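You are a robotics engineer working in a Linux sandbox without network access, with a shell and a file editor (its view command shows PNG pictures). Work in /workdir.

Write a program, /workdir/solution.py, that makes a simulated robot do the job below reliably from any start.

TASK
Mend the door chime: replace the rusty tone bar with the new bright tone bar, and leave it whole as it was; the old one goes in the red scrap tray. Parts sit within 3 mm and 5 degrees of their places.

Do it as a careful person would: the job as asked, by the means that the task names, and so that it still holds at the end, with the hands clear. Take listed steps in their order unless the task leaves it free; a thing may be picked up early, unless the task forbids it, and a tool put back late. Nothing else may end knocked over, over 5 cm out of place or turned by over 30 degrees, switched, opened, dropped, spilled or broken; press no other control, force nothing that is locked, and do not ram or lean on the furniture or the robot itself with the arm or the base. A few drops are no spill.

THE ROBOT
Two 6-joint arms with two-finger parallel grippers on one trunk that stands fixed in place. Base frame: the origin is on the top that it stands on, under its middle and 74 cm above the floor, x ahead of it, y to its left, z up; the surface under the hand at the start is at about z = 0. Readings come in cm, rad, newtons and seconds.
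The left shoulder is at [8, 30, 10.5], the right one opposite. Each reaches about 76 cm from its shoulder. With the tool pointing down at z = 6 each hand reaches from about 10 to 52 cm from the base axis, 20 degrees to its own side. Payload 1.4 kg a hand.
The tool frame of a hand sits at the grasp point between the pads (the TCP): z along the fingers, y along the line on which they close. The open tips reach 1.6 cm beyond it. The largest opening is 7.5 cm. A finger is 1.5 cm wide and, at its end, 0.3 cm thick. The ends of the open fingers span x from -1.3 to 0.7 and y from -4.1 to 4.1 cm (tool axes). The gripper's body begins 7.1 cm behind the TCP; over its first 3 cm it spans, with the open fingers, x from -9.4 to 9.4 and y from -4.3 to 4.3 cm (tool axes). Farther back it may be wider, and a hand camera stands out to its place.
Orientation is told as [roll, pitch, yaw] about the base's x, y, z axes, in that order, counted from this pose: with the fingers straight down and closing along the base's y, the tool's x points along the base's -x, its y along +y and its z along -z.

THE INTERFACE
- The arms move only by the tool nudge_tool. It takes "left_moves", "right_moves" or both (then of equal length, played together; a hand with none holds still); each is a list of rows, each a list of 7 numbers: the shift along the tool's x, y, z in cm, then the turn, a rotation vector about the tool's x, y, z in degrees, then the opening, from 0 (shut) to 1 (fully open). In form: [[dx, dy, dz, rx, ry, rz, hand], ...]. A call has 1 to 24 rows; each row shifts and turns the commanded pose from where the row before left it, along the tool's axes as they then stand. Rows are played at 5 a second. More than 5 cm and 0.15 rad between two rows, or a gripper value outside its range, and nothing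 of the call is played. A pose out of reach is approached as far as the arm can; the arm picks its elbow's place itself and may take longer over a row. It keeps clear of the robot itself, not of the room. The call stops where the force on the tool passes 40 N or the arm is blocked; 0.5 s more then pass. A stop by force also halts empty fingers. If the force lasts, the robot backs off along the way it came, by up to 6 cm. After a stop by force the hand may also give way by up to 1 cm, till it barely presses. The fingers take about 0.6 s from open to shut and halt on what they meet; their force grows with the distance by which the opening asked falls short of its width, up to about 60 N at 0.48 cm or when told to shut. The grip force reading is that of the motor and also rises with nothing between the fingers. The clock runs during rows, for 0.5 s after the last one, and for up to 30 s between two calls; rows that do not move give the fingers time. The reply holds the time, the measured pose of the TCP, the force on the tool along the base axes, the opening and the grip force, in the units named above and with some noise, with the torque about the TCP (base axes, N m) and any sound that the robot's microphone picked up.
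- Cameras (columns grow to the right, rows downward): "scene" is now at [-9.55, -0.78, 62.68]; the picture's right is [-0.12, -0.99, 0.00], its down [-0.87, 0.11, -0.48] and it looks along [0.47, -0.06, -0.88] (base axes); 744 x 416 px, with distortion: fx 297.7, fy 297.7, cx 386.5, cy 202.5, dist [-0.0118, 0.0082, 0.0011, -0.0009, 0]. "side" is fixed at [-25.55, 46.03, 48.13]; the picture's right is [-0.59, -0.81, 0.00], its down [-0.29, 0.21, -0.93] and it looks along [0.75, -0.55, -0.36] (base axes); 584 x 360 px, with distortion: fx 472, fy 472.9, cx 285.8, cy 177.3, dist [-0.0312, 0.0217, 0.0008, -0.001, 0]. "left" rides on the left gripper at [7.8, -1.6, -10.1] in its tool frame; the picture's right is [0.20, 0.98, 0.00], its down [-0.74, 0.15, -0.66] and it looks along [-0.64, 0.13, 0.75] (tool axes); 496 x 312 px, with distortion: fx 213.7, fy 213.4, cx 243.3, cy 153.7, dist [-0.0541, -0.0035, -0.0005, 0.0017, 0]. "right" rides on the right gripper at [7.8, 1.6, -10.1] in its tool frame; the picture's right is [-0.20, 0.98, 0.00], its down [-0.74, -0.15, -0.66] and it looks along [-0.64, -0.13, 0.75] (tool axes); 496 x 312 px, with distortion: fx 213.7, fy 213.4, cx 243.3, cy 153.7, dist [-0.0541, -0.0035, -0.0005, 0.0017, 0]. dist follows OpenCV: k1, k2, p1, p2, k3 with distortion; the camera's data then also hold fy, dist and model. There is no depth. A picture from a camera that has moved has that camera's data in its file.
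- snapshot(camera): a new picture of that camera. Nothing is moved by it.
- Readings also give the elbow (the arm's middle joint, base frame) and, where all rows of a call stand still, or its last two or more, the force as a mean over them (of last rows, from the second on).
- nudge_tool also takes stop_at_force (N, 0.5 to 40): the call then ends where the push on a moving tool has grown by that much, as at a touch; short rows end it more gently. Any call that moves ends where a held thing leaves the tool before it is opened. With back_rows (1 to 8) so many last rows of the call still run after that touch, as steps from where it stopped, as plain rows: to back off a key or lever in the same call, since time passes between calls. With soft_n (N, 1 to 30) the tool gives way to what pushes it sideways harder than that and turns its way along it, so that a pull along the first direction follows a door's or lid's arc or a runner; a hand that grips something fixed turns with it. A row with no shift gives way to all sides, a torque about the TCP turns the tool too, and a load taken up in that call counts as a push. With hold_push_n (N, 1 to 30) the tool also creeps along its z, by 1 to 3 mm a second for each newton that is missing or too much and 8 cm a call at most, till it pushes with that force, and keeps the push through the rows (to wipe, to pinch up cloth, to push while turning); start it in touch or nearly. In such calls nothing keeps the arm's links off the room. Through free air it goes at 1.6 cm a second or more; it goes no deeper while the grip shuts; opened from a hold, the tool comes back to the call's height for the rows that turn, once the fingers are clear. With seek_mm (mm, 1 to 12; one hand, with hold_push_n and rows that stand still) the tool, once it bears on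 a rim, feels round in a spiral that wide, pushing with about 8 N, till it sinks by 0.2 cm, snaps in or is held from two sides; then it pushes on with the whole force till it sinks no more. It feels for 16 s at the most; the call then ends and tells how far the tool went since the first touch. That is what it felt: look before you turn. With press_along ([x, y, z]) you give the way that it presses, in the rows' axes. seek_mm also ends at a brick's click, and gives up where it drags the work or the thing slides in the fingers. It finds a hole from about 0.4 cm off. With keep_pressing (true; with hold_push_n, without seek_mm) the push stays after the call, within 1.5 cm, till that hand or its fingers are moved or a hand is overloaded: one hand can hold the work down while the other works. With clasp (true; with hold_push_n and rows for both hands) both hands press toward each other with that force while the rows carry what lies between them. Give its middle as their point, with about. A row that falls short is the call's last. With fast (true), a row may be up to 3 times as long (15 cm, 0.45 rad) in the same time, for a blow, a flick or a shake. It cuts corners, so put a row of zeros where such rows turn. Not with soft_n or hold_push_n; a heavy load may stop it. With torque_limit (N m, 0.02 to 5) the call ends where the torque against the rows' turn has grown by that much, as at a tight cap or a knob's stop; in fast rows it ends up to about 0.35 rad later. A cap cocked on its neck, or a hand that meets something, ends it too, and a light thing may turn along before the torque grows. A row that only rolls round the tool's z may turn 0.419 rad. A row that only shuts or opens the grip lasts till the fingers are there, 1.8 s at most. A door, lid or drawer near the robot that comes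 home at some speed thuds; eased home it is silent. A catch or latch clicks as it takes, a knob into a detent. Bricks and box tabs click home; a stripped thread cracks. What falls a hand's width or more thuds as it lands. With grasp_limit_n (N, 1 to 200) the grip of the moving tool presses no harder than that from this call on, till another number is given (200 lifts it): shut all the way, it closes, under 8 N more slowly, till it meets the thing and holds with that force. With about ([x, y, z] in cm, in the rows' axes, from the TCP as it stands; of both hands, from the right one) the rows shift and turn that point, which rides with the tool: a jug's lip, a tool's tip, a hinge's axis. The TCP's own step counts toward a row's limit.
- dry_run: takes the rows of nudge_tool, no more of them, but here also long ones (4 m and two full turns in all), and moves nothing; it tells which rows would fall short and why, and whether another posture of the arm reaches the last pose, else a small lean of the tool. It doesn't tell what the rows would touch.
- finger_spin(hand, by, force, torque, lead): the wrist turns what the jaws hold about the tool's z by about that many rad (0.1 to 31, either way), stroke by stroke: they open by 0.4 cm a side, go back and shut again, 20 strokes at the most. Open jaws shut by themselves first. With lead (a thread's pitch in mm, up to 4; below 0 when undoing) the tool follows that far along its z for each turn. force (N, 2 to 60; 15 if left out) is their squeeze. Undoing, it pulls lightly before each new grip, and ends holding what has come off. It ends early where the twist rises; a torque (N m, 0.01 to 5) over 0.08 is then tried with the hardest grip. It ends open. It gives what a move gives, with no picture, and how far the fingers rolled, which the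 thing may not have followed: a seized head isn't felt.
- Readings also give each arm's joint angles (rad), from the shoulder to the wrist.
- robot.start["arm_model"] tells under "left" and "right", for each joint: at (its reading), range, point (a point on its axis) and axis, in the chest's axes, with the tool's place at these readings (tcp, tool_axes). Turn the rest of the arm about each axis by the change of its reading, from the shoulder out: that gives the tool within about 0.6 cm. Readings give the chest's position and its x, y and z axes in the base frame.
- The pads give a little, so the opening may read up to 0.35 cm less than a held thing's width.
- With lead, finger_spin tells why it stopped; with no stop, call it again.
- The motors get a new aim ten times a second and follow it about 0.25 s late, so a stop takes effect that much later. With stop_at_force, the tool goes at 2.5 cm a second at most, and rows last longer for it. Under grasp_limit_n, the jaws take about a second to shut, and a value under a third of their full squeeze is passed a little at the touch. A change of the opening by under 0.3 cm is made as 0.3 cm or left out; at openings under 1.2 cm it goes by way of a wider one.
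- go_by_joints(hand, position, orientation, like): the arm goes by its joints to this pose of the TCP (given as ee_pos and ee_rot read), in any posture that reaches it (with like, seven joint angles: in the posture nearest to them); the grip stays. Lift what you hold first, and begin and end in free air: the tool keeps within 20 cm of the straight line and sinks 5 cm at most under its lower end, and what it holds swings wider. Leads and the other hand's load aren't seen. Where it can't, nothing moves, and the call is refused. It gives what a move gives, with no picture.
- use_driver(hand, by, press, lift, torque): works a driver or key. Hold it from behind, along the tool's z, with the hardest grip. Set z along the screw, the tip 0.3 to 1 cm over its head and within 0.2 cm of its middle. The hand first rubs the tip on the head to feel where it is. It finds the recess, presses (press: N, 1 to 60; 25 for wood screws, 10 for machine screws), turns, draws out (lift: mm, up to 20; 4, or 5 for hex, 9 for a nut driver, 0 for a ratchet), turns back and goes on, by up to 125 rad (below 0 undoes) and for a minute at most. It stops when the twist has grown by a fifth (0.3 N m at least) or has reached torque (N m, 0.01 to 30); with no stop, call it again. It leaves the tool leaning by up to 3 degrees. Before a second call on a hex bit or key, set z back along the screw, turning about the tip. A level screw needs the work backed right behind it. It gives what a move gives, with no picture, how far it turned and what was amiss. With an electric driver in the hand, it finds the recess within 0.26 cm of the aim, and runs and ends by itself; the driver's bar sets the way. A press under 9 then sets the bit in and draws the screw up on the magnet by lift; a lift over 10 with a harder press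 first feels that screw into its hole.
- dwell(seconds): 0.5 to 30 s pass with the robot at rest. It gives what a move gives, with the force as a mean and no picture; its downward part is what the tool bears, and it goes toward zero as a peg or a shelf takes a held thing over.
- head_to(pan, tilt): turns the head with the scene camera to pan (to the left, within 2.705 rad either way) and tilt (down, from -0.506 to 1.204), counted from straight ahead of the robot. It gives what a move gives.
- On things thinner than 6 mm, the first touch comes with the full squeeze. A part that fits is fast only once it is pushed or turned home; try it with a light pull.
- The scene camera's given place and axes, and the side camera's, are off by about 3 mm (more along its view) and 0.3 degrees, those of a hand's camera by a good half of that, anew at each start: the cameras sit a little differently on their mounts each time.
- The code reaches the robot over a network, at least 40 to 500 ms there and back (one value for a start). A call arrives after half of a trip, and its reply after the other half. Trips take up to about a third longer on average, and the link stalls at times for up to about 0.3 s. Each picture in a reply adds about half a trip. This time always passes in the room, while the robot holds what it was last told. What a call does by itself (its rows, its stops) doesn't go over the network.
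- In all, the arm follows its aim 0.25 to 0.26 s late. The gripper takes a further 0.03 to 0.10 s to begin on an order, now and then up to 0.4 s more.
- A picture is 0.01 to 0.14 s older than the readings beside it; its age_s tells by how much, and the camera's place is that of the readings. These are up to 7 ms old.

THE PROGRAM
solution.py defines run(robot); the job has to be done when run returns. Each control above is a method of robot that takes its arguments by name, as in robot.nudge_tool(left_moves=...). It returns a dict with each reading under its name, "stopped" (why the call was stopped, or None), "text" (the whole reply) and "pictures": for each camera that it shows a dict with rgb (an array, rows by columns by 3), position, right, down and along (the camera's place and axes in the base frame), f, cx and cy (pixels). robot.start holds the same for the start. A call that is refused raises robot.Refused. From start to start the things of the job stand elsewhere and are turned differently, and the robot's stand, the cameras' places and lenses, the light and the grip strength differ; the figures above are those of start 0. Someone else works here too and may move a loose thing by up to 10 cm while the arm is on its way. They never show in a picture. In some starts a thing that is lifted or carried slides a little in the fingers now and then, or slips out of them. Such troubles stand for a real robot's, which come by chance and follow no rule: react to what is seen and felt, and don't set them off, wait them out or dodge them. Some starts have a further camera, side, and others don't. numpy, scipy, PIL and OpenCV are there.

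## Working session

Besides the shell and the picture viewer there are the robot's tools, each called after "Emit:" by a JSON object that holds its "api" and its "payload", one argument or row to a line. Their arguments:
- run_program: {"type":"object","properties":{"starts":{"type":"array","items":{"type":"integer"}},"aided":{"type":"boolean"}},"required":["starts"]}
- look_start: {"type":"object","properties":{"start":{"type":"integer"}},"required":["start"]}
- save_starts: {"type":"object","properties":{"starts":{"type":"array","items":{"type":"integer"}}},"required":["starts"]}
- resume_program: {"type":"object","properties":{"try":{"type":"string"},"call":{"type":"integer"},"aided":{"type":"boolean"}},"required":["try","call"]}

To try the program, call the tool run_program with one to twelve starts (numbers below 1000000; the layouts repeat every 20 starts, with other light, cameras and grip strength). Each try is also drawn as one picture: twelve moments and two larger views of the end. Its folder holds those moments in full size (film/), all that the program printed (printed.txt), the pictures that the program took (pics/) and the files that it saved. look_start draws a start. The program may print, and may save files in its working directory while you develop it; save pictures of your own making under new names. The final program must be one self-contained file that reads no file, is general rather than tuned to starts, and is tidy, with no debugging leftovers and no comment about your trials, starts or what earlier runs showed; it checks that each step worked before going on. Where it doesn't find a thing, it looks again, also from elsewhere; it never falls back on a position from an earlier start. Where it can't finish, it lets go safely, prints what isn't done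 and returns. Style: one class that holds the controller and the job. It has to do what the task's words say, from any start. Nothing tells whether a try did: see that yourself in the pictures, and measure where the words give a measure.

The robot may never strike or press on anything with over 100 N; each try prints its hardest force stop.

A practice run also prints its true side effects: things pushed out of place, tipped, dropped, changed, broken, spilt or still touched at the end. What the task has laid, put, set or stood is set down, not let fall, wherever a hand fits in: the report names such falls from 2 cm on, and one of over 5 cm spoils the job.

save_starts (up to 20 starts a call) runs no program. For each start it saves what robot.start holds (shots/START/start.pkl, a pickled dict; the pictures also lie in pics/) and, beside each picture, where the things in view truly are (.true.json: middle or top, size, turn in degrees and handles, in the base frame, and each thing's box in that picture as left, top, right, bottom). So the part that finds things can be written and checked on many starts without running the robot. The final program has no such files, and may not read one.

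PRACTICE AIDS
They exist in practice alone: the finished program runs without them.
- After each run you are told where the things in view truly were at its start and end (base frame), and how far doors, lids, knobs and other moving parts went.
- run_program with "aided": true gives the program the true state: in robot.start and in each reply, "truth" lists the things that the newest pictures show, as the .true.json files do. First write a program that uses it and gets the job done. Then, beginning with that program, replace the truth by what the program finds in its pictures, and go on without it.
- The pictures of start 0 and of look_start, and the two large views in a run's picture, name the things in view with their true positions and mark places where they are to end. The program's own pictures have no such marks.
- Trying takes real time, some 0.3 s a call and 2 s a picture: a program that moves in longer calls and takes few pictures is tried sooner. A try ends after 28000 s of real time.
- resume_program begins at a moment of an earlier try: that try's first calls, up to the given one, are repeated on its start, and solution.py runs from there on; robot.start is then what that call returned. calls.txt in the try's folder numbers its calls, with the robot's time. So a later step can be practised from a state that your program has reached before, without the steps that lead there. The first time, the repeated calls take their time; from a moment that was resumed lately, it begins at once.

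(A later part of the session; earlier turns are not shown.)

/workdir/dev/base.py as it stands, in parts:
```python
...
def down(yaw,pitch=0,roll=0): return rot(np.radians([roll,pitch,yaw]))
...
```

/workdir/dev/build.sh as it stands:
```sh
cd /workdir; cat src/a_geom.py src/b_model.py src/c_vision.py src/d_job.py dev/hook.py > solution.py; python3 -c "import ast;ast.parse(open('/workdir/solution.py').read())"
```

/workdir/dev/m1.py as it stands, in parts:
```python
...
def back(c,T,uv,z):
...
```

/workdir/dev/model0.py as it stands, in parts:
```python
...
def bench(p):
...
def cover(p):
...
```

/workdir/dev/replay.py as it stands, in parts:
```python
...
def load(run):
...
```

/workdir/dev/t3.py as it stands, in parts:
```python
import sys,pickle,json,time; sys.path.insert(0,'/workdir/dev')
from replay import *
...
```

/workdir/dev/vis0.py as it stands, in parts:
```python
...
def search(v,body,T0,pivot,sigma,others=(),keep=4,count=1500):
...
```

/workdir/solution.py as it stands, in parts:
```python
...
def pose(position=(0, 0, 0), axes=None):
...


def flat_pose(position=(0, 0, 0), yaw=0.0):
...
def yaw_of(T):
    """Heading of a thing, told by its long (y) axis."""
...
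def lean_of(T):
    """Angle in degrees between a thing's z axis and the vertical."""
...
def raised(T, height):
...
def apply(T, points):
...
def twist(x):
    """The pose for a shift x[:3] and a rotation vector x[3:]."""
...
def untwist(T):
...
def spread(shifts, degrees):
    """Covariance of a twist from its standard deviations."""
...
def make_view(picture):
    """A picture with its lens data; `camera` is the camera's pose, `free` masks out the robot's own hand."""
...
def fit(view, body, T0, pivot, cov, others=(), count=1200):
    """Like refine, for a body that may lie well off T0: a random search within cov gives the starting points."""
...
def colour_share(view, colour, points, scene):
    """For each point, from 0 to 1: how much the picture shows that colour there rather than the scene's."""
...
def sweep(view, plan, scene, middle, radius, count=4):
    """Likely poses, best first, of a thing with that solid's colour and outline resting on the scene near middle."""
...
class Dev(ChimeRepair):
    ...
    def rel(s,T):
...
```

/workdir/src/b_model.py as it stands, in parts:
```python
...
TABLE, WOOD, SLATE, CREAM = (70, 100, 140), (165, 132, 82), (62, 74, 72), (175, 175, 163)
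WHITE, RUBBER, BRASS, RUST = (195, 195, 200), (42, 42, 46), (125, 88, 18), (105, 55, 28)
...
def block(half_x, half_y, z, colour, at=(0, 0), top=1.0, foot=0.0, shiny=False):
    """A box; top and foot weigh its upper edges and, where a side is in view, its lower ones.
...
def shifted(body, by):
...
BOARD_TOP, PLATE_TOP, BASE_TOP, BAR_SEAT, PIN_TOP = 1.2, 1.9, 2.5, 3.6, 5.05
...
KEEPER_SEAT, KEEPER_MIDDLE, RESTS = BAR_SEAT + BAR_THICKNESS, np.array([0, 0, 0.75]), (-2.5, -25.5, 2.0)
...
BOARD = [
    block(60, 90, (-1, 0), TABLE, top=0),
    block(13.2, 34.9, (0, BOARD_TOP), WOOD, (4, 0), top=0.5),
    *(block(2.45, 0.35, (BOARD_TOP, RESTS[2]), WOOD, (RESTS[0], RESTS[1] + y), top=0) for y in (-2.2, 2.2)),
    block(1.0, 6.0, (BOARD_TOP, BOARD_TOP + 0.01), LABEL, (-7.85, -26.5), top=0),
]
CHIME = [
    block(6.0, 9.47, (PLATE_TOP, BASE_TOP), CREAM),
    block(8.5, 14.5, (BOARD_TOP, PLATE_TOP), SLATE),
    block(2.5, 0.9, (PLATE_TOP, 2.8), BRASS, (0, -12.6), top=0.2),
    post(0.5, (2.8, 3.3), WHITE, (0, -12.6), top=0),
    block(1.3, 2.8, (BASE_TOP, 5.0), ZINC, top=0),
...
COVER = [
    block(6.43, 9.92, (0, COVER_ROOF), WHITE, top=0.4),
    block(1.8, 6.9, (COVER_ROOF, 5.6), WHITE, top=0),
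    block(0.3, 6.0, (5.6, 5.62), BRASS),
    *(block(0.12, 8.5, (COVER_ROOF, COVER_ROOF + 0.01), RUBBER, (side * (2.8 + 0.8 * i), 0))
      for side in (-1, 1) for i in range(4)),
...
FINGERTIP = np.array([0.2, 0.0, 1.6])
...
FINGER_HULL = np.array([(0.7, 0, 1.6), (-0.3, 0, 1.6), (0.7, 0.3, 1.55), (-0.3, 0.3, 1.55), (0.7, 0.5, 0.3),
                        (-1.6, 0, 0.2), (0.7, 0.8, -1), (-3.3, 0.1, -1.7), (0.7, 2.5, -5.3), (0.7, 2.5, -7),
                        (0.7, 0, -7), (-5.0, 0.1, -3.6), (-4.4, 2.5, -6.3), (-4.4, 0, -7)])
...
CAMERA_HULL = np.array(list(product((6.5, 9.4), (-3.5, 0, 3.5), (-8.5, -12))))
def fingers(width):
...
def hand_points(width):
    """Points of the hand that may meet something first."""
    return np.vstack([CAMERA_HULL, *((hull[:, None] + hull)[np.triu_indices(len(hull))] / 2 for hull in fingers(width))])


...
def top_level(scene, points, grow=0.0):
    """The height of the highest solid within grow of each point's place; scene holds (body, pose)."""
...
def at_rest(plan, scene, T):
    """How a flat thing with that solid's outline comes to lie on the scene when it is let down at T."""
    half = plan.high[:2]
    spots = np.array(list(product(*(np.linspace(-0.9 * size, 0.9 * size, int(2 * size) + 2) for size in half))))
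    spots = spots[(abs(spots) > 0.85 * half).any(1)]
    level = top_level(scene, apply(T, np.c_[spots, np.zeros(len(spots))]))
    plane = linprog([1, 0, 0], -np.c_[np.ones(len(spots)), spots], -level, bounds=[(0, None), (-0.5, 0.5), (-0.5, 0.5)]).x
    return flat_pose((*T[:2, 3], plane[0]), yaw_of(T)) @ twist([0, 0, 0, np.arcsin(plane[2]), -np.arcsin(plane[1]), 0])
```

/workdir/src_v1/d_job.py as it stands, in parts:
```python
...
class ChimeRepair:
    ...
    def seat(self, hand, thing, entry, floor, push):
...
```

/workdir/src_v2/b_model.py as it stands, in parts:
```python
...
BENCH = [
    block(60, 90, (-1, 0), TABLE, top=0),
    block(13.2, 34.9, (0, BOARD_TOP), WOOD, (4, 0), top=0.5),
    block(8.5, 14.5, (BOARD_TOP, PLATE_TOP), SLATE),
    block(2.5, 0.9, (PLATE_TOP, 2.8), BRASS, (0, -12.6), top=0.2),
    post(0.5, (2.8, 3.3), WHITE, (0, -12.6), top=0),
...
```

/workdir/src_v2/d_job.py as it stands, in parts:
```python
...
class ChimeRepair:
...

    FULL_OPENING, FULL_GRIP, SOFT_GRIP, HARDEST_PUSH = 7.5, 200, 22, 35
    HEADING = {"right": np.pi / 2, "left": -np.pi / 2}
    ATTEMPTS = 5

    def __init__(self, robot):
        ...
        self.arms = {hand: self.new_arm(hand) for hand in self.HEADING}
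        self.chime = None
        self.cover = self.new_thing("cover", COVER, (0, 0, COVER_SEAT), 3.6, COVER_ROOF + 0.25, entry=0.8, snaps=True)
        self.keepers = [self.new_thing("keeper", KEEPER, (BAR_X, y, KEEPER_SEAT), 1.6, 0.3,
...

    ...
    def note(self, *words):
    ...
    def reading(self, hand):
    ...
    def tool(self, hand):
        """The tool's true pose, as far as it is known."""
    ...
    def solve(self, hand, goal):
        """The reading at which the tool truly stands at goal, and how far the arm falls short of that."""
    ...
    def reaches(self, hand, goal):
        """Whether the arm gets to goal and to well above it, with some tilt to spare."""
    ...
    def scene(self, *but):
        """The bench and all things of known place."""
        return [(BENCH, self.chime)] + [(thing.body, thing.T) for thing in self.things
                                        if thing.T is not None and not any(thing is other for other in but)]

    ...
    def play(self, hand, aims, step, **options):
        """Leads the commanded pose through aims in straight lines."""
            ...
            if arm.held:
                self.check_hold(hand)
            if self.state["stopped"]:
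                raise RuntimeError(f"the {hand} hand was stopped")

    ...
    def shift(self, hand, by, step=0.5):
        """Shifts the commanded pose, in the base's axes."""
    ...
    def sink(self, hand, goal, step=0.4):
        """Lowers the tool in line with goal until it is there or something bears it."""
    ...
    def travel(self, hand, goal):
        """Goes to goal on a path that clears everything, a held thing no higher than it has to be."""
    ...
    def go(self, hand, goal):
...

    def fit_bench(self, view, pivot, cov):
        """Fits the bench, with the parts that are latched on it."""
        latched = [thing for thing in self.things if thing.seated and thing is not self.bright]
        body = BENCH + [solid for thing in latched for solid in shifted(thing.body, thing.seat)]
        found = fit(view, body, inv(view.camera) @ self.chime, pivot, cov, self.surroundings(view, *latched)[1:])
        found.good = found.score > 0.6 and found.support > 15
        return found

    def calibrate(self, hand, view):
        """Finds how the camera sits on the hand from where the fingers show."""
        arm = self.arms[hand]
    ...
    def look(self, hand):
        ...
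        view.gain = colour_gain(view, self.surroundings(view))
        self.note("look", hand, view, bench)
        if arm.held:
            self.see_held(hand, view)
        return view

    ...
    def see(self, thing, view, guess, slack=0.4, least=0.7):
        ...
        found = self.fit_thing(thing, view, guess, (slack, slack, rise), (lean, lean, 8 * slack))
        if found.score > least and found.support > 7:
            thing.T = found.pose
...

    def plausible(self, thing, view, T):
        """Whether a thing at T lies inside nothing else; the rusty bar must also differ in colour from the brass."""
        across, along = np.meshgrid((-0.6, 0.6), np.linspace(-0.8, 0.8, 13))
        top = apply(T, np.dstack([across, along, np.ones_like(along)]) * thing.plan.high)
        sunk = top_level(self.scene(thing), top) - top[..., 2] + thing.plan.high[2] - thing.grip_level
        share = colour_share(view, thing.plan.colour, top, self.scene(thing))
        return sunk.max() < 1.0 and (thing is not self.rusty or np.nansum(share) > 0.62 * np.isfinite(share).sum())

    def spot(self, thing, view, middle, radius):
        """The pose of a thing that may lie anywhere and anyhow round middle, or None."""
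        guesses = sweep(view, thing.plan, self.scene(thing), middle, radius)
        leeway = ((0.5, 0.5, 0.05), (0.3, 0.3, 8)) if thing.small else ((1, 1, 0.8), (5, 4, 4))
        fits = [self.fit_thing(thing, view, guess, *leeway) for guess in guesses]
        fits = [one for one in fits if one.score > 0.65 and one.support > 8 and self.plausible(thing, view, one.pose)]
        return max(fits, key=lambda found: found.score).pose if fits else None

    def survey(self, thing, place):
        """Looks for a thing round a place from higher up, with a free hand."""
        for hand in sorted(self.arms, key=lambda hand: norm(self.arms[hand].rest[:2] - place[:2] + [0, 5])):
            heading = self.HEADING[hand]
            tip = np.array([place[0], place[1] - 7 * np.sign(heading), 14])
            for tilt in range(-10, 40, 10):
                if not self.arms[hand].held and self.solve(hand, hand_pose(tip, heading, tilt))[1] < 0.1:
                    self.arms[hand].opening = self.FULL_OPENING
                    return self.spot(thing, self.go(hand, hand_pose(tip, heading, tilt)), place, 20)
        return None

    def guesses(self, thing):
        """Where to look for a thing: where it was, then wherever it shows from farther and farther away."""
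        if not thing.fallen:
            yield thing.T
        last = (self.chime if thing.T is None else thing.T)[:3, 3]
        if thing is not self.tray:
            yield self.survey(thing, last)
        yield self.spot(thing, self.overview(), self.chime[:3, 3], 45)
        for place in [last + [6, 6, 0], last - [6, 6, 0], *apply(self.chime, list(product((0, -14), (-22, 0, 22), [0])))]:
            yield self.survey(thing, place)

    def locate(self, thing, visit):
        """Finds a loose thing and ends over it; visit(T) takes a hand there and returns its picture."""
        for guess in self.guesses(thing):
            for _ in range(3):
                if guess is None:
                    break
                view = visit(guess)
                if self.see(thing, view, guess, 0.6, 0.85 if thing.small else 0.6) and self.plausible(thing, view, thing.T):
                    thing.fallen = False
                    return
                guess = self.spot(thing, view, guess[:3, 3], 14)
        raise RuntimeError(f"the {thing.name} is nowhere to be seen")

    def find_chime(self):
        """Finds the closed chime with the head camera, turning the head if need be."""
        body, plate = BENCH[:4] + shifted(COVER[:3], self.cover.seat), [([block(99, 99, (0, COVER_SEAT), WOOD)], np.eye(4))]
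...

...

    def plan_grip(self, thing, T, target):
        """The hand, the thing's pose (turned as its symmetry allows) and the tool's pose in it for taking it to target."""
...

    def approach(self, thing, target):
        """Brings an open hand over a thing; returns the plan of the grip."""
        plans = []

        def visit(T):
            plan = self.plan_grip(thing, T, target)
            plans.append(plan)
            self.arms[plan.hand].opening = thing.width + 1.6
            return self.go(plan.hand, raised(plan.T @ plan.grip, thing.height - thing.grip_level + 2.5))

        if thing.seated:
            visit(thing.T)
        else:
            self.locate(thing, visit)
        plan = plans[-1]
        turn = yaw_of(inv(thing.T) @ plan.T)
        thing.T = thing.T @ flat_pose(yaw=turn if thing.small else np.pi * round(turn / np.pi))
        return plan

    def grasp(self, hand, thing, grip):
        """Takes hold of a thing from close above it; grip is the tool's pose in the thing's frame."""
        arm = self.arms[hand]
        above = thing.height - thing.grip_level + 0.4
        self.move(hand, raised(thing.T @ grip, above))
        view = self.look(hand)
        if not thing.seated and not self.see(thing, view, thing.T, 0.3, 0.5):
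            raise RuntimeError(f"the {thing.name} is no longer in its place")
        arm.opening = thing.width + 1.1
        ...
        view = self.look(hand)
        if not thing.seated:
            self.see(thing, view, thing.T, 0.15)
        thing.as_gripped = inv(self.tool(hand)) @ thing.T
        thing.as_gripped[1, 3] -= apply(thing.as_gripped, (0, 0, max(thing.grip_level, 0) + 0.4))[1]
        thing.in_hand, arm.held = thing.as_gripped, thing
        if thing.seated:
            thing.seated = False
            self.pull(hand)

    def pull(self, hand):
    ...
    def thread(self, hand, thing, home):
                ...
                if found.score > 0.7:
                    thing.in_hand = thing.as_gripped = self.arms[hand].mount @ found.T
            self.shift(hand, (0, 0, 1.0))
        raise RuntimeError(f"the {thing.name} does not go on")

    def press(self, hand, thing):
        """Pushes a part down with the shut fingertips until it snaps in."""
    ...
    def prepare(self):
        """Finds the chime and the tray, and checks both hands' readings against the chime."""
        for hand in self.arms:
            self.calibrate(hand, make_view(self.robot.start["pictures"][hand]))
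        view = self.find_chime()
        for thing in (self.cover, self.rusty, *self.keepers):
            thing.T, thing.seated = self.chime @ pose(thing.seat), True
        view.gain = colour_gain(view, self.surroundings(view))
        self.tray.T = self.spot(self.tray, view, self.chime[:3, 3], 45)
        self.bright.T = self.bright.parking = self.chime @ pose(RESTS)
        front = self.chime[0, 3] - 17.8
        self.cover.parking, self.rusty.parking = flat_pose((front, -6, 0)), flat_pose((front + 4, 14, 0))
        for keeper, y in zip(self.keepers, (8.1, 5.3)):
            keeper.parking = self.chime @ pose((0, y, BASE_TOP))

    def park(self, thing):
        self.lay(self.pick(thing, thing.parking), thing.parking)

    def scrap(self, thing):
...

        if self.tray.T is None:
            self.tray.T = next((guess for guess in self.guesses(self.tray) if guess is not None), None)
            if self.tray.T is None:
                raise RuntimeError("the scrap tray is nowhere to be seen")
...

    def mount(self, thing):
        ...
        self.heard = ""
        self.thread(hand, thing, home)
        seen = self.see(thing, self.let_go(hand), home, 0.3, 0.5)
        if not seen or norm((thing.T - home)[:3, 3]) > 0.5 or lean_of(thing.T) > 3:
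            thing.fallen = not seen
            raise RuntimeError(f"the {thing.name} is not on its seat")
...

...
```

```bash
cd /workdir && cat > /tmp/edit.py <<'E'
def sub(path, pairs):
    s=open(path).read()
    for a,b in pairs:
        assert s.count(a)==1,(s.count(a),a)
        s=s.replace(a,b)
    open(path,'w').write(s)
def method(path,name,new):
    """replace a method (or add the new text after it if new starts with +)"""
    import re
    s=open(path).read()
    m=re.search(r'^    def %s\(.*?(?=^    def |^    # ----|^    @|^\ndef )'%name,s,re.S|re.M); assert m,name
    if new.startswith('+'): s=s[:m.end()]+new[1:].lstrip('\n')+'\n'+s[m.end():]
    else: s=s[:m.start()]+(new.lstrip('\n')+'\n' if new else '')+s[m.end():]
    open(path,'w').write(s)
E
cp /tmp/edit.py dev/edit.py; python3 - <<'E'
import sys; sys.path.insert(0,'/workdir/dev')
from edit import *
J='src/d_job.py'
sub('src/b_model.py',[
('''    half = plan.high[:2]
    spots = np.array(list(product(*(np.linspace(-0.9 * size, 0.9 * size, int(2 * size) + 2) for size in half))))
    spots = spots[(abs(spots) > 0.85 * half).any(1)]
    level = top_level(scene, apply(T, np.c_[spots, np.zeros(len(spots))]))
    plane = linprog([1, 0, 0], -np.c_[np.ones(len(spots)), spots], -level, bounds=[(0, None), (-0.5, 0.5), (-0.5, 0.5)]).x
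    return flat_pose((*T[:2, 3], plane[0]), yaw_of(T)) @ twist([0, 0, 0, np.arcsin(plane[2]), -np.arcsin(plane[1]), 0])
''','''    half = plan.high[:2]
    rim = np.array(list(product(*(np.linspace(-0.9 * size, 0.9 * size, 2 * int(size) + 1) for size in half), [0])))
    rim = rim[(abs(rim[:, :2]) > half - 1.5).any(1)]
    level = top_level(scene, apply(T, rim), 0.15)
    x, y, z = linprog([0, 0, 1], -rim - [0, 0, 1], -level, bounds=[(-0.5, 0.5), (-0.5, 0.5), (0, None)]).x
    return flat_pose((*T[:2, 3], z), yaw_of(T)) @ twist([0, 0, 0, np.arcsin(y), -np.arcsin(x), 0])


def keeper_pose(middle, bearing, lean):
    """The pose of a keeper whose closed end leans by that many degrees toward the bearing."""
    return pose(middle, Rotation.from_euler("ZY", [bearing, np.radians(lean)]).as_matrix()) @ pose(-KEEPER_MIDDLE)
'''),
('''    return np.vstack([CAMERA_HULL, *((hull[:, None] + hull)[np.triu_indices(len(hull))] / 2 for hull in fingers(width))])''',
'''    pairs = np.triu_indices(len(FINGER_HULL))
    return np.vstack([CAMERA_HULL, *((hull[:, None] + hull)[pairs] / 2 for hull in fingers(width))])'''),
])
sub(J,[
('''    FULL_OPENING, FULL_GRIP, SOFT_GRIP, HARDEST_PUSH = 7.5, 200, 22, 35
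''','''    FULL_OPENING, FULL_GRIP, SOFT_GRIP = 7.5, 200, 22
    LIGHT_PULL, FIRM_PUSH, HARDEST = 12, 20, 34
'''),
('ATTEMPTS = 5','ATTEMPTS = 8'),
('        self.chime = None\n','        self.board = self.chime = None\n'),
('''        """The bench and all things of known place."""
        return [(BENCH, self.chime)] + [(thing.body, thing.T) for thing in self.things
                                        if thing.T is not None and not any(thing is other for other in but)]''',
'''        """The board, the chime and all things of known place."""
        known = [thing for thing in self.things if thing.T is not None and not any(thing is other for other in but)]
        return [(BOARD, self.board), (CHIME, self.chime), *((thing.body, thing.T) for thing in known)]'''),
('''        self.note("look", hand, view, bench)
        if arm.held:''','''        self.note("look", hand, view, bench)
        if bench.support > 15 and not bench.good:
            self.follow_chime(view)
        if arm.held:'''),
('''        if found.score > least and found.support > 7:''','''        if found.score > least and found.ends > 0.5 and found.support > 7:'''),
])
method(J,'reading','''+
    def lead(self, hand):
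        """How far the commanded pose is ahead of the tool; it grows with the load."""
        return norm((self.arms[hand].aim - self.reading(hand))[:3, 3])
''')
method(J,'move','''
    def check_way(self, hand):
        """Where the arm falls short, the next rows start from there; where it meets something, it gives way."""
        if self.lead(hand) > 1.5:
            blocked = "out of reach" not in self.state["text"]
            if blocked:
                self.play(hand, [self.reading(hand)], 1.0)
            self.arms[hand].aim = self.reading(hand)
            if blocked:
                raise RuntimeError(f"the {hand} hand met something on its way")

    def move(self, hand, *goals, step=1.0):
        """Takes the tool through true poses in free air."""
        self.play(hand, [self.solve(hand, goal)[0] for goal in goals], step)
        self.note("move", hand, goals[-1][:3, 3])
        self.check_way(hand)
''')
method(J,'settle','''
    def steer(self, hand, goal, by, step):
        """Shifts the commanded pose and turns it so that the tool comes nearer to the axes of goal."""
        aim = self.arms[hand].aim
        turn = Rotation.from_matrix(goal[:3, :3] @ self.tool(hand)[:3, :3].T) ** 0.7
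        self.play(hand, [pose(aim[:3, 3] + by, turn.as_matrix() @ aim[:3, :3])], step)

    def settle(self, hand, goal, within):
        """Creeps against the joints' friction until the tool is at goal."""
        for _ in range(6):
            now = self.tool(hand)
            off = (goal - now)[:3, 3]
            off[2] *= abs(off[2]) > 0.15
            if norm(off) < within and norm(untwist(inv(now) @ goal)[3:]) < 0.1 * within + 0.005:
                break
            self.steer(hand, goal, 0.9 * off, 0.5)
            self.check_way(hand)
        self.note("settled", hand, goal[:3, 3])
''')
method(J,'sink','''+
    def push(self, hand, force, until=lambda: False):
        """Builds up a push straight down, or a pull if force is below 0; returns the aim that takes it back."""
        start, aim, way = self.tool(hand), self.arms[hand].aim, np.sign(force)
        wanted = self.state[hand + "_contact_force"][2] + force
        while not until() and abs(self.arms[hand].aim - aim)[2, 3] < 10:
            missing = way * (wanted - self.state[hand + "_contact_force"][2])
            if missing < 1:
                break
            aside = 0.5 * (start - self.tool(hand))[:2, 3]
            self.steer(hand, start, (*aside, -way * np.clip(missing / 8, 0.3, 0.7)), 0.3)
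            self.note("push" if way > 0 else "pull", hand, *[self.state[h + "_contact_force"][2] for h in self.arms])
        return aim
''')
method(J,'fit_bench','''
    def fit_bench(self, view, pivot, cov):
        """Fits the chime with the parts that are latched on it, and with the board unless it has moved on that."""
        latched = [thing for thing in self.things if thing.seated and thing is not self.bright]
        body = CHIME + [solid for thing in latched for solid in shifted(thing.body, thing.seat)]
        body += BOARD if self.chime is self.board else []
        found = fit(view, body, inv(view.camera) @ self.chime, pivot, cov, self.surroundings(view, *latched)[2:])
        found.good = found.score > 0.6 and found.support > 15
        return found
''')
method(J,'plausible','''
    def plausible(self, thing, view, T):
        """Whether a thing at T lies in the work area and inside nothing else. The rusty bar must also differ in
        colour from the brass one."""
        x, y, _ = apply(inv(self.board), T[:3, 3])
        if not (-30 < x < 16 and abs(y) < 39):
            return False
        if thing.small:
            middle = apply(T, KEEPER_MIDDLE)
            return top_level(self.scene(thing), middle) < middle[2] + 0.5
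        across, along = np.meshgrid((-0.6, 0.6), np.linspace(-0.8, 0.8, 13))
        top = apply(T, np.dstack([across, along, np.ones_like(along)]) * thing.plan.high)
        sunk = top_level(self.scene(thing), top) - top[..., 2] + thing.plan.high[2] - thing.grip_level
        share = colour_share(view, thing.plan.colour, top, self.scene(thing))
        return sunk.max() < 1.0 and (thing is not self.rusty or np.nansum(share) > 0.62 * np.isfinite(share).sum())
''')
method(J,'spot','''
    def spot(self, thing, view, middle, radius):
        """The likeliest poses, best first, of a thing that may lie anywhere and anyhow round middle."""
        def merit(found):
            return found.score + found.ends + 0.3 * np.log(found.support)

        scene, places = self.scene(thing), []
        for T in sweep(view, thing.plan, scene, middle, radius):
            if thing.small:
                poses = [keeper_pose(apply(T, KEEPER_MIDDLE), i * np.pi / 4, 90) for i in range(4)]
                leeway = (0.5, 0.5, 0.05), (0.3, 0.3, 15)
            else:
                poses = [at_rest(thing.plan, scene, T @ pose((0, slide, 0))) for slide in (0, -2, 2, -4, 4)]
                leeway = (1, 1, 0.8), (5, 5, 4)
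            fits = [self.fit_thing(thing, view, guess, *leeway) for guess in (T, *poses)]
            fits = [one for one in fits if one.score > 0.65 and one.ends > 0.5 and one.support > 8]
            places += sorted((one for one in fits if self.plausible(thing, view, one.pose)), key=merit)[-1:]
        return [found.pose for found in sorted(places, key=merit)[::-1][:2]]
''')
method(J,'survey','''
    def inspect(self, place, height, beyond, heading=1.0):
        """A picture of a place from the nearest free hand that gets its fingertips to that height and that far
        beyond it, or None. heading is a share of the hand's usual one."""
        for hand in sorted(self.arms, key=lambda hand: norm(self.arms[hand].rest[:2] - place[:2] + [0, 10])):
            yaw = heading * self.HEADING[hand]
            tip = np.array([place[0] + beyond * np.cos(yaw), place[1] + beyond * np.sin(yaw), height])
            for goal in (hand_pose(tip, yaw, tilt) for tilt in range(-10, 40, 10)):
                if not self.arms[hand].held and self.solve(hand, goal)[1] < 0.1:
                    self.arms[hand].opening = self.FULL_OPENING
                    return self.go(hand, goal)
        return None

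    def survey(self, thing, place):
        """Looks for a thing round a place from higher up."""
        view = self.inspect(place, 14, -3)
        return self.spot(thing, view, place, 20) if view else []
''')
method(J,'guesses','''
    def guesses(self, thing):
        """Where to look for a thing: where it was, then wherever it shows from farther and farther away."""
        if not thing.fallen:
            yield thing.T
        last = (self.chime if thing.T is None else thing.T)[:3, 3]
        if thing is not self.tray:
            yield from self.survey(thing, last)
        yield from self.spot(thing, self.overview(), self.chime[:3, 3], 40)
        all_over = apply(self.board, list(product((3, -12), (-18, 0, 20), [0])))
        for place in [last + [4, 6, 0], last - [4, 6, 0], *all_over]:
            yield from self.survey(thing, place)
''')
method(J,'locate','''
    def locate(self, thing, visit):
        """Finds a loose thing and ends over it; visit(T) takes a hand there and returns its picture."""
        for guess in self.guesses(thing):
            for _ in range(3):
                view = visit(guess)
                if view is None:
                    break
                if self.see(thing, view, guess, 0.6, 0.6) and self.plausible(thing, view, thing.T):
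                    return
                guess = next(iter(self.spot(thing, view, guess[:3, 3], 14)), None)
                if guess is None:
                    break
        raise RuntimeError(f"the {thing.name} is nowhere to be seen")
''')
method(J,'find_chime','''
    def spot_chime(self, view, middle, radius, least):
        """The chime's pose if at least that share of its outline shows round middle, else None."""
        body = (shifted(COVER[:3], self.cover.seat) + CHIME[1:3] if self.cover.seated else CHIME) + BOARD[:2]
        for guess in sweep(view, body[0], [([block(99, 99, (-1, 0), WOOD)], np.eye(4))], middle, radius):
            T0 = inv(view.camera) @ guess
            found = fit(view, body, T0, T0, spread((0.8, 0.8, 0.3), (0.3, 0.3, 3)))
            if found.score > least:
                seen = view.camera @ found.T
                return flat_pose((*seen[:2, 3], 0), yaw_of(seen))
        return None

    def place_chime(self, T):
        self.chime = T
        for thing in self.things:
            if thing.seated:
                thing.T = T @ pose(thing.seat)
        for keeper, y in zip(self.keepers, (8.1, 5.3)):
            keeper.parking = T @ pose((0, y, BASE_TOP))

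    def find_chime(self):
        """Finds the closed chime with the head camera, turning the head if need be; returns the picture."""
        view = make_view(self.robot.start["pictures"]["scene"])
        for pan in (0, -0.5, 0.5, None):
            view.gain = np.full(3, np.percentile(view.rgb.min(2), 97) / np.mean(WHITE))
            self.board = self.spot_chime(view, np.array([38, 0]), 45, 0.6)
            if self.board is not None:
                self.place_chime(self.board)
                return view
            if pan is not None:
                self.state = self.robot.head_to(pan=pan, tilt=0.9)
                view = self.snapshot("scene")
        raise RuntimeError("the chime is nowhere to be seen")

    def follow_chime(self, view):
        """Looks whether the chime shows somewhere else than it is thought to be."""
        T = self.spot_chime(view, self.chime[:3, 3], 12, 0.65)
        if T is not None and norm(untwist(inv(self.chime) @ T) * [1, 1, 1, 10, 10, 10]) > 1:
            self.place_chime(T)
            raise RuntimeError("the chime has moved")
''')
method(J,'plan_grip','''
    def clash(self, thing, tool):
        """How deep the hand, open for a thing and at that pose, would reach into anything else."""
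        points = apply(tool, hand_points(thing.width + 1.1))
        return max(0, (top_level(self.scene(thing), points, 0.15) - points[:, 2]).max())

    def plan_grip(self, thing, T, target):
        """How to take a thing to target: the hand, the thing's pose (turned as its symmetry allows) and the tool's
        pose in it."""
        options = []
        turns = np.radians(range(0, 360, 30) if thing.small else (0, 180))
        for hand, turn, tilt, along in product(self.arms, turns, range(5, 40, 5), [0] if thing.small else [0, -2, 2]):
            turned = (flat_pose(T[:3, 3], yaw_of(self.chime)) if thing.small else T) @ flat_pose(yaw=turn)
            tip = np.array([0, along, thing.grip_level + 0.5 * np.sin(np.radians(tilt))])
            grip = hand_pose(tip, self.HEADING[hand], tilt)
            clash = self.clash(thing, turned @ grip)
            cost = tilt + 25 * abs(yaw_of(inv(self.chime) @ turned)) + 20 * (hand == "left") + 20 * abs(along)
            options.append((cost + 100 * clash, hand, turned, raised(grip, min(clash, max(0, -thing.grip_level)))))
        for _, hand, turned, grip in sorted(options, key=lambda option: option[0]):
            if self.reaches(hand, turned @ grip) and self.reaches(hand, target @ grip):
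                return Record(hand=hand, T=turned, grip=grip)
        raise RuntimeError(f"no hand can take the {thing.name} to its place")
''')
method(J,'approach','''
    def approach(self, thing, target):
        """Brings an open hand over a thing; returns the plan of the grip."""
        plans = []

        def visit(T):
            plan = self.plan_grip(thing, T, target)
            plans.append(plan)
            self.arms[plan.hand].opening = thing.width + 1.6
            return self.go(plan.hand, raised(plan.T @ plan.grip, thing.height - thing.grip_level + 2.5))

        if thing.seated:
            visit(thing.T)
        elif thing.small:
            if thing.fallen:
                self.stand_up(thing)
            thing.fallen = not self.see(thing, visit(thing.T), thing.T, 0.4)
            if thing.fallen:
                raise RuntimeError(f"the {thing.name} is no longer in its place")
        else:
            self.locate(thing, visit)
            thing.fallen = False
        plan = plans[-1]
        turn = yaw_of(inv(thing.T) @ plan.T)
        thing.T = thing.T @ flat_pose(yaw=turn if thing.small else np.pi * round(turn / np.pi))
        return plan
''')
sub(J,[
('''        if not thing.seated:
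            self.see(thing, view, thing.T, 0.15)
''','''        if not thing.seated and not self.see(thing, view, thing.T, 0.15) and thing.entry and not thing.small:
            if thing is not self.rusty:
                raise RuntimeError(f"the {thing.name} has shifted")
'''),
('''        thing.in_hand, arm.held = thing.as_gripped, thing
        if thing.seated:
            thing.seated = False
            self.pull(hand)
''','''        thing.in_hand = thing.as_gripped
        if thing.seated:
            self.draw_off(hand, thing)
        arm.held = thing
'''),
('''        if not thing.seated and not self.see(thing, view, thing.T, 0.15) and thing.entry and not thing.small:
            if thing is not self.rusty:
                raise RuntimeError(f"the {thing.name} has shifted")
''','''        shows_well = thing is self.cover or thing is self.bright
        if not thing.seated and not self.see(thing, view, thing.T, 0.15) and shows_well:
            raise RuntimeError(f"the {thing.name} has shifted")
'''),
])
method(J,'pull','''
    def pull(self, hand, thing, force):
        """Pulls a gripped part straight up with that force at the most; says whether it has come off."""
        def risen():
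            return self.tool(hand)[2, 3] > start + 0.6

        start, self.heard = self.tool(hand)[2, 3], ""
        slack = self.push(hand, -force, lambda: "pop" in self.heard or risen())
        if "pop" in self.heard or risen() and self.lead(hand) < 1.3 and self.holds(hand, thing):
            return True
        self.play(hand, [slack], 0.5)
        return False

    def steady(self, hand, thing):
        """Holds the chime down by the front of its plate, as near to a part as the other hand leaves room.
        Returns the aim that takes the push back."""
        arm, side = self.arms[hand], -np.sign(self.HEADING[hand])
        y = side * min(side * thing.seat[1] + thing.plan.high[1] + 8, 13)
        goal = self.chime @ hand_pose(np.array([-7.25, y, PLATE_TOP + 0.5]), self.HEADING[hand], 25)
        arm.opening, arm.resting = 0, False
        for away in ((0, 4 * side, 6), (0, 0, 2.5)):
            self.travel(hand, pose(away) @ goal)
            self.look(hand)
        self.settle(hand, goal, 0.2)
        return self.push(hand, self.FIRM_PUSH)

    def draw_off(self, hand, thing):
        """Draws a gripped part off its seat; if it sits tight, the other hand holds the chime down."""
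        arm, start = self.arms[hand], self.tool(hand)
        helper, slack = next(other for other in self.arms if other != hand), None
        if not self.pull(hand, thing, self.LIGHT_PULL):
            slack = self.steady(helper, thing)
            if not self.pull(hand, thing, self.HARDEST):
                raise RuntimeError(f"the {thing.name} does not come off")
        thing.seated, arm.held = False, thing
        self.move(hand, raised(start, max(thing.entry + 0.6, (self.tool(hand) - start)[2, 3])), step=0.5)
        if slack is not None:
            self.play(helper, [slack, raised(slack, 3)], 1.0)
''')
method(J,'check_hold','''
    def holds(self, hand, thing):
        return self.state[hand + "_width"] > 0.4 * thing.width

    def check_hold(self, hand):
        arm = self.arms[hand]
        thing = arm.held
        thing.T = self.tool(hand) @ thing.in_hand
        if not self.holds(hand, thing) or "left the tool" in (self.state["stopped"] or ""):
            arm.held, thing.fallen = None, True
            level = top_level(self.scene(thing), thing.T[:3, 3])
            thing.T = flat_pose((*thing.T[:2, 3], min(level, thing.T[2, 3])), yaw_of(thing.T))
            raise RuntimeError(f"the {thing.name} slipped out of the fingers")
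''')
method(J,'press','''
    def snap_in(self, hand, force):
        """Pushes on the part under the tool until it snaps in, with that force at the most."""
        self.play(hand, [self.push(hand, force, lambda: "snap" in self.heard)], 1.0)

    def press(self, hand, thing):
        """Pushes a part home with the shut fingertips."""
        axes = self.tool(hand)[:3, :3]
        above = pose(apply(thing.T, (0, 0, thing.height + 0.6)) - axes @ FINGERTIP, axes)
        self.set_jaws(hand, 0)
        self.move(hand, above)
        self.settle(hand, above, 0.15)
        self.snap_in(hand, self.HARDEST)
        self.shift(hand, (0, 0, 1.5), 1.0)
        self.arms[hand].opening = thing.width + 1.1
''')
sub(J,[
('''        view = self.find_chime()
        for thing in (self.cover, self.rusty, *self.keepers):
            thing.T, thing.seated = self.chime @ pose(thing.seat), True
''','''        for thing in (self.cover, self.rusty, *self.keepers):
            thing.seated = True
        view = self.find_chime()
'''),
('''self.spot(self.tray, view, self.chime[:3, 3], 45)
''','''next(iter(self.spot(self.tray, view, self.chime[:3, 3], 40)), None)
'''),
('''        for keeper, y in zip(self.keepers, (8.1, 5.3)):
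            keeper.parking = self.chime @ pose((0, y, BASE_TOP))

    def park''','''
    def park'''),
('''            self.tray.T = next((guess for guess in self.guesses(self.tray) if guess is not None), None)
''','''            self.tray.fallen = True
            self.tray.T = next(self.guesses(self.tray), None)
            self.tray.fallen = False
'''),
('''        self.thread(hand, thing, home)
        seen''','''        self.thread(hand, thing, home)
        if thing.small:
            self.snap_in(hand, self.FIRM_PUSH)
        seen'''),
('''        if not thing.fallen:
            yield thing.T
''','''        if thing.T is not None and not thing.fallen:
            yield thing.T
'''),
('''            self.tray.fallen = True
            self.tray.T = next(self.guesses(self.tray), None)
            self.tray.fallen = False
''','''            self.tray.T = next(self.guesses(self.tray), None)
'''),
('''        if self.state["stopped"]:
                raise''' if False else '''        """Finds the chime and the tray, and checks both hands' readings against the chime."""''','''        """Finds the chime and the tray, and chooses where parts are to wait."""'''),
])
E
cat > dev/exp_keeper.py <<'E'

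class Exp(Dev):
    def turn(s,k,t0,t1,place,heading):
        h='right'; mid=apply(k.T,KEEPER_MIDDLE)
        take=hand_pose(mid,heading,t0)@pose((0,0,0.4)); leave=hand_pose(place,heading,t1)@pose((0,0,0.4))
        s.arms[h].opening=3.2
        s.go(h,raised(take,3.5)); s.grasp(h,k,inv(k.T)@take)
        s.go(h,raised(leave,1.0)); s.sink(h,raised(leave,-1.0)); T=k.T; s.let_go(h)
        a=T[:3,2]; k.T=keeper_pose(place,np.arctan2(a[1],a[0]),90*round(lean_of(T)/90))
        v=s.inspect(place,6,4); r=s.spot(k,v,place,8)
        if r: k.T=pose(apply(r[0],KEEPER_MIDDLE)-place)@k.T
        m=apply(k.T,KEEPER_MIDDLE); s.note('AT',s.rel(k.T))
        for hd in (1,0.5,0): s.inspect(m,m[2]+2.5,0,hd)
        s.arms[h].opening=4
        for t in (30,10): s.go(h,hand_pose(m+[0,0,2],heading,t))
    def run(s):
        s.LIGHT_PULL=3
        s.prepare(); s.LIGHT_PULL=12; s.park(s.cover); s.LIGHT_PULL=3
        k=s.keepers[0]; s.park(s.keepers[1])
        place=apply(s.board,(7,-21,BOARD_TOP))
        k.parking=pose(place); s.park(k)
        mid=place+KEEPER_MIDDLE
        s.turn(k,35,-35,mid,np.pi/4)
        s.turn(k,35,-35,mid,np.pi/4)
Dev=Exp
E
sh dev/build.sh && python3 dev/t3.py | head -8 && cat dev/exp_keeper.py >> solution.py
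```

```text
0 [ 0.16 -0.04] [ 0.37  0.04 -0.16] 1.6 r5/0 r5/0 r5/0 r25/0 r5/0 0.8 [39.4, -13.0]
1 [0.45 0.07] [ 0.1  -0.3   0.35] 1.6 r5/0 r5/0 r5/0 r20/0 r5/0 0.7 [34.4, -13.0]
2 [-0.11  0.14] [-0.05  0.12 -0.28] 1.7 r5/0 r5/0 r5/0 r10/0 r5/0 0.7 [34.4, -18.0]
3 [0.01 0.21] [-0.55 -0.22  0.32] 1.6 r5/0 r5/0 r5/0 r25/0 r5/0 0.7 [39.4, -13.0]
4 [0.15 0.16] [-0.48 -0.36  1.19] 1.7 r5/0 r5/0 r5/0 r20/0 r5/0 0.7 [34.4, -13.0]
5 [-0.66  0.1 ] [-0.15  0.3  -0.67] 1.6 r5/0 r5/0 r5/0 r20/0 r5/0 0.7 [34.4, -13.0]
6 [0.36 0.08] [-0.05 -0.37  0.63] 1.7 r5/0 r5/0 r5/0 r20/0 r5/0 0.7 [34.4, -13.0]
7 [-0.23 -0.18] [-1.   -0.67  0.78] 1.6 r5/0 r5/0 r5/0 r10/0 r5/0 0.7 [34.4, -18.0]
```

```bash
cd /workdir && tail -30 solution.py && python3 -c "import ast;ast.parse(open('solution.py').read())" && ls runs | tail -3 && grep -n "def " src/d_job.py | awk '{print $3}' | cut -d'(' -f1 | tr '\n' ' '
```

```text
        def slim(r):
            if isinstance(r,dict) and r.get('pictures'):
                r=dict(r); r['pictures']={c:{**p,'rgb':cv2.imencode('.png',p['rgb'])[1]} for c,p in r['pictures'].items()}
            return r
        _pickle.dump((slim(robot.start),[(n,k,slim(r)) for n,k,r in tap.calls]),open('calls.pkl','wb'))

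class Exp(Dev):
    def turn(s,k,t0,t1,place,heading):
        h='right'; mid=apply(k.T,KEEPER_MIDDLE)
        take=hand_pose(mid,heading,t0)@pose((0,0,0.4)); leave=hand_pose(place,heading,t1)@pose((0,0,0.4))
        s.arms[h].opening=3.2
        s.go(h,raised(take,3.5)); s.grasp(h,k,inv(k.T)@take)
        s.go(h,raised(leave,1.0)); s.sink(h,raised(leave,-1.0)); T=k.T; s.let_go(h)
        a=T[:3,2]; k.T=keeper_pose(place,np.arctan2(a[1],a[0]),90*round(lean_of(T)/90))
        v=s.inspect(place,6,4); r=s.spot(k,v,place,8)
        if r: k.T=pose(apply(r[0],KEEPER_MIDDLE)-place)@k.T
        m=apply(k.T,KEEPER_MIDDLE); s.note('AT',s.rel(k.T))
        for hd in (1,0.5,0): s.inspect(m,m[2]+2.5,0,hd)
        s.arms[h].opening=4
        for t in (30,10): s.go(h,hand_pose(m+[0,0,2],heading,t))
    def run(s):
        s.LIGHT_PULL=3
        s.prepare(); s.LIGHT_PULL=12; s.park(s.cover); s.LIGHT_PULL=3
        k=s.keepers[0]; s.park(s.keepers[1])
        place=apply(s.board,(7,-21,BOARD_TOP))
        k.parking=pose(place); s.park(k)
        mid=place+KEEPER_MIDDLE
        s.turn(k,35,-35,mid,np.pi/4)
        s.turn(k,35,-35,mid,np.pi/4)
Dev=Exp
012_start27
012_start28
012_start32
__init__ new_thing new_arm note reading lead error_map tool solve reaches scene play loosen holds check_hold check_way move shift steer settle sink push travel withdraw go set_jaws snapshot surroundings fit_bench calibrate look overview fit_thing see_held see plausible spot merit inspect survey guesses locate spot_chime place_chime find_chime follow_chime clash plan_grip approach visit grasp pull risen steady draw_off carry let_go lay thread snap_in press free_hands pick prepare park scrap place mount attempt run  
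```

Emit:
{"api": "run_program", "payload": {
  "starts": [32]
}}

```text
start 32: the program ran to its end; ended at 90 s after 78 calls; force stops 0; side effects: dc rusty is still touched; dc keeper3 is still touched; picture: runs/013_start32/film.png
truly, at the start (base frame, cm): bright tone bar middle [36.9, -33.5, 2.2], turned -90.0 degrees; chime cover middle [39.4, -8.0, 4.8], turned -90.0 degrees; red scrap tray top [37.4, 18.0, 1.5], turned -90.0 degrees; red scrap tray middle [37.4, 18.0, 2.7], turned -90.0 degrees; chime test plate middle [39.4, -8.0, 3.1], turned -90.0 degrees; chime repair board middle [43.4, -8.0, 1.0], turned -90.0 degrees; orange crew t-shirt middle [49.1, -56.1, 4.6], its own corners (two of the hem, then the upper outer ends) [[53.4, -46.3, 0.2], [51.5, -49.5, 0.2], [45.1, -46.5, 3.1], [46.5, -46.6, 0.4]], the middle of its top edge [47.0, -62.0, 7.9], 12% lying open; door chime leaflet middle [67.3, -8.0, 13.3], turned -90.0 degrees
truly, at the end (base frame, cm): brass tone bar middle [43.4, -8.1, 3.8], turned -90.0 degrees; bright tone bar middle [36.9, -33.6, 2.2], turned -90.0 degrees; rubber keeper middle [43.4, -4.1, 4.7], turned -90.0 degrees; rubber keeper middle [43.4, -12.1, 4.7], turned -90.0 degrees; rubber keeper middle [35.4, -4.1, 4.7], turned -90.0 degrees; rubber keeper middle [35.4, -12.1, 4.7], turned -90.0 degrees; chime cover middle [21.5, -6.0, 2.8], turned -90.0 degrees; rusty tone bar middle [35.4, -8.1, 3.8], turned -90.0 degrees; red scrap tray top [37.4, 17.9, 1.5], turned -90.0 degrees; chime test plate middle [39.4, -8.1, 3.1], turned -90.0 degrees; chime repair board middle [43.4, -8.1, 1.0], turned -90.0 degrees; red scrap tray middle [37.4, 17.9, 2.7], turned -90.0 degrees; door chime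 leaflet middle [67.3, -8.0, 13.3], turned -90.0 degrees
CRASH )
    ~~~~~~~~~~^^^^^^^^^^^^^^^^^^^^^^^^^^^^^
  File "solution.py", line 1043, in grasp
    self.draw_off(hand, thing)
    ~~~~~~~~~~~~~^^^^^^^^^^^^^
  File "solution.py", line 1078, in draw_off
    raise RuntimeError(f"the {thing.name} does not come off")
RuntimeError: the keeper does not come off
```

```bash
cd /workdir && sed -n '/^ 3[0-9] /,$p' runs/013_start32/log.txt | grep -v "^ 2[0-9] " | cut -c1-170 | head -70
```

```text
 32  37.5 settled r tip [-3.89 -3.96 5.84] lead [-0.04 0.06 0.01] F [-0.9 0.4 -0.1] w 2.65 off [0.10 0.04 0.09]
 33  38.5 sink r tip [-3.97 -4.03 5.42] lead [-0.03 0.09 -0.19] F [0.1 0.0 -0.1] w 2.65 off [0.03 -0.02 1.18]
 34  39.5 sink r tip [-3.92 -3.93 4.88] lead [-0.09 0.02 -0.25] F [-0.5 -0.2 0.3] w 2.65 off [0.07 0.06 0.64]
 35  40.4 sink r tip [-4.01 -3.97 4.46] lead [-0.05 0.01 -0.34] F [0.2 0.9 0.5] w 2.65 off [-0.02 0.04 0.21]
 36  41.2 sink r tip [-4.02 -4.01 4.24] lead [-0.03 0.02 -0.29] F [-0.5 -0.1 0.3] w 2.65 off [-0.03 -0.01 -0.01]
 37  42.4 gripped r tip [-3.99 -4.00 4.17] lead [-0.06 0.02 -0.22] F [-0.9 0.1 0.7] w 1.50 
 38  42.4 look right sc 0.95 sup 135 x [0.03 -0.04 0.07][-0.1 -0.0 0.1] g [0.8 0.8 0.8]
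 39  43.6 pull r tip [-4.03 -3.99 4.25] lead [-0.05 0.03 0.13] F [-0.2 0.6 -2.8] w 1.50 -2.8 0.4
 41  49.2 move l tip [-7.32 9.02 8.40] lead [0.05 -0.23 -0.01] F [0.1 0.0 0.7] w 0.00 off [-0.05 0.23 0.01]
 42  49.2 look left sc 0.95 sup 112 x [-0.96 0.44 0.15][-1.9 0.2 1.2] g [1.0 0.9 0.9]
 43  50.5 move l tip [-7.91 9.66 7.95] lead [0.50 -4.97 -3.02] F [-0.5 0.7 -0.5] w 0.00 off [-0.57 4.88 3.05]
 44  50.5 look left sc 0.95 sup 114 x [0.01 -0.01 0.02][0.0 0.0 -0.0] g [0.8 0.8 0.8]
 50  55.4 settled l tip [-7.89 9.64 7.98] lead [0.00 0.00 0.00] F [-0.2 1.0 0.0] w 0.00 off [-0.55 4.87 5.58]
 51  56.6 push l tip [-7.65 9.36 7.69] lead [-0.22 0.28 -0.42] F [-2.0 1.8 2.6] w 0.00 2.2 2.6
 52  57.8 push l tip [-7.59 9.21 7.58] lead [-0.38 0.56 -1.01] F [-0.3 2.4 4.3] w 0.00 0.3 4.3
 53  58.9 push l tip [-7.54 9.12 7.44] lead [-0.56 0.83 -1.57] F [-2.3 4.0 6.2] w 0.00 0.7 6.2
 54  60.1 push l tip [-7.58 9.10 7.41] lead [-0.68 1.10 -2.24] F [-1.5 3.1 6.8] w 0.00 0.4 6.8
 55  61.2 push l tip [-7.58 9.06 7.37] lead [-0.83 1.38 -2.89] F [-2.1 5.1 10.2] w 0.00 0.5 10.2
 56  62.4 push l tip [-7.63 9.06 7.32] lead [-0.94 1.65 -3.54] F [-3.6 6.2 11.6] w 0.00 0.3 11.6
 57  63.6 push l tip [-7.60 9.05 7.25] lead [-1.08 1.93 -4.17] F [-2.9 6.8 13.8] w 0.00 1.1 13.8
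 58  64.7 push l tip [-7.56 8.97 7.15] lead [-1.26 2.29 -4.77] F [-4.2 8.1 15.0] w 0.00 -0.4 15.0
 59  65.9 push l tip [-7.59 8.99 7.06] lead [-1.38 2.59 -5.30] F [-4.2 10.4 18.1] w 0.00 -0.3 18.1
 60  66.9 push l tip [-7.57 9.01 7.13] lead [-1.55 2.88 -5.68] F [-4.7 8.8 19.0] w 0.00 0.8 19.0
 61  67.8 push l tip [-7.63 9.05 6.76] lead [-1.65 3.14 -5.60] F [-3.7 8.9 19.0] w 0.00 1.1 19.0
 62  68.8 push l tip [-7.60 9.06 6.72] lead [-1.80 3.43 -5.86] F [-4.1 8.0 20.7] w 0.00 1.0 20.7
 63  70.0 pull r tip [-4.08 -3.95 4.26] lead [-0.01 -0.02 0.44] F [2.2 2.0 -3.2] w 1.50 -3.2 20.1
 64  71.2 pull r tip [-4.10 -4.02 4.24] lead [0.02 0.04 1.15] F [1.3 0.9 -4.1] w 1.50 -4.1 19.3
 65  72.3 pull r tip [-4.10 -4.02 4.23] lead [0.04 0.06 1.85] F [0.7 1.2 -3.9] w 1.50 -3.9 20.0
 66  73.5 pull r tip [-4.10 -4.03 4.23] lead [0.06 0.10 2.55] F [0.9 1.0 -3.3] w 1.50 -3.3 19.0
 67  74.7 pull r tip [-4.10 -4.03 4.23] lead [0.08 0.14 3.25] F [0.4 1.3 -5.0] w 1.50 -5.0 18.8
 68  75.8 pull r tip [-4.10 -4.03 4.22] lead [0.10 0.17 3.95] F [0.8 0.1 -3.8] w 1.50 -3.8 19.6
 69  77.0 pull r tip [-4.10 -4.03 4.22] lead [0.11 0.21 4.65] F [1.6 1.0 -4.3] w 1.50 -4.3 20.1
 70  78.2 pull r tip [-4.09 -4.04 4.22] lead [0.13 0.25 5.35] F [2.1 0.9 -4.4] w 1.50 -4.4 20.4
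 71  79.4 pull r tip [-4.09 -4.04 4.22] lead [0.14 0.29 6.05] F [1.5 1.0 -4.3] w 1.50 -4.3 18.6
 72  80.5 pull r tip [-4.09 -4.04 4.22] lead [0.16 0.33 6.75] F [1.2 -0.1 -3.5] w 1.50 -3.5 19.4
 73  81.7 pull r tip [-4.09 -4.05 4.21] lead [0.17 0.37 7.45] F [0.9 -0.1 -4.3] w 1.50 -4.3 19.4
 74  82.9 pull r tip [-4.08 -4.06 4.21] lead [0.18 0.43 8.15] F [1.5 0.9 -4.7] w 1.50 -4.7 18.1
 75  84.0 pull r tip [-4.08 -4.06 4.21] lead [0.19 0.47 8.85] F [1.0 1.0 -3.7] w 1.50 -3.7 19.7
 76  85.2 pull r tip [-4.08 -4.06 4.21] lead [0.20 0.52 9.55] F [0.9 0.9 -3.7] w 1.50 -3.7 19.2
 77  86.3 pull r tip [-4.08 -4.07 4.20] lead [0.21 0.58 10.26] F [0.4 0.5 -3.6] w 1.50 -3.6 18.7
Traceback (most recent call last):
  File "solution.py", line 1291, in run
    try: Dev(tap).run()
         ~~~~~~~~~~~~^^
  File "solution.py", line 1318, in run
    k=s.keepers[0]; s.park(s.keepers[1])
                    ~~~~~~^^^^^^^^^^^^^^
  File "solution.py", line 1181, in park
    self.lay(self.pick(thing, thing.parking), thing.parking)
             ~~~~~~~~~^^^^^^^^^^^^^^^^^^^^^^
  File "solution.py", line 1164, in pick
    self.grasp(plan.hand, thing, plan.grip)
    ~~~~~~~~~~^^^^^^^^^^^^^^^^^^^^^^^^^^^^^
  File "solution.py", line 1043, in grasp
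    self.draw_off(hand, thing)
    ~~~~~~~~~~~~~^^^^^^^^^^^^^
  File "solution.py", line 1078, in draw_off
    raise RuntimeError(f"the {thing.name} does not come off")
RuntimeError: the keeper does not come off
```

```bash
cd /workdir && python3 -c "
import cv2
i=cv2.imread('runs/013_start32/film.png'); cv2.imwrite('/tmp/a.png',i[600:])"
```

```text
(no output)
```

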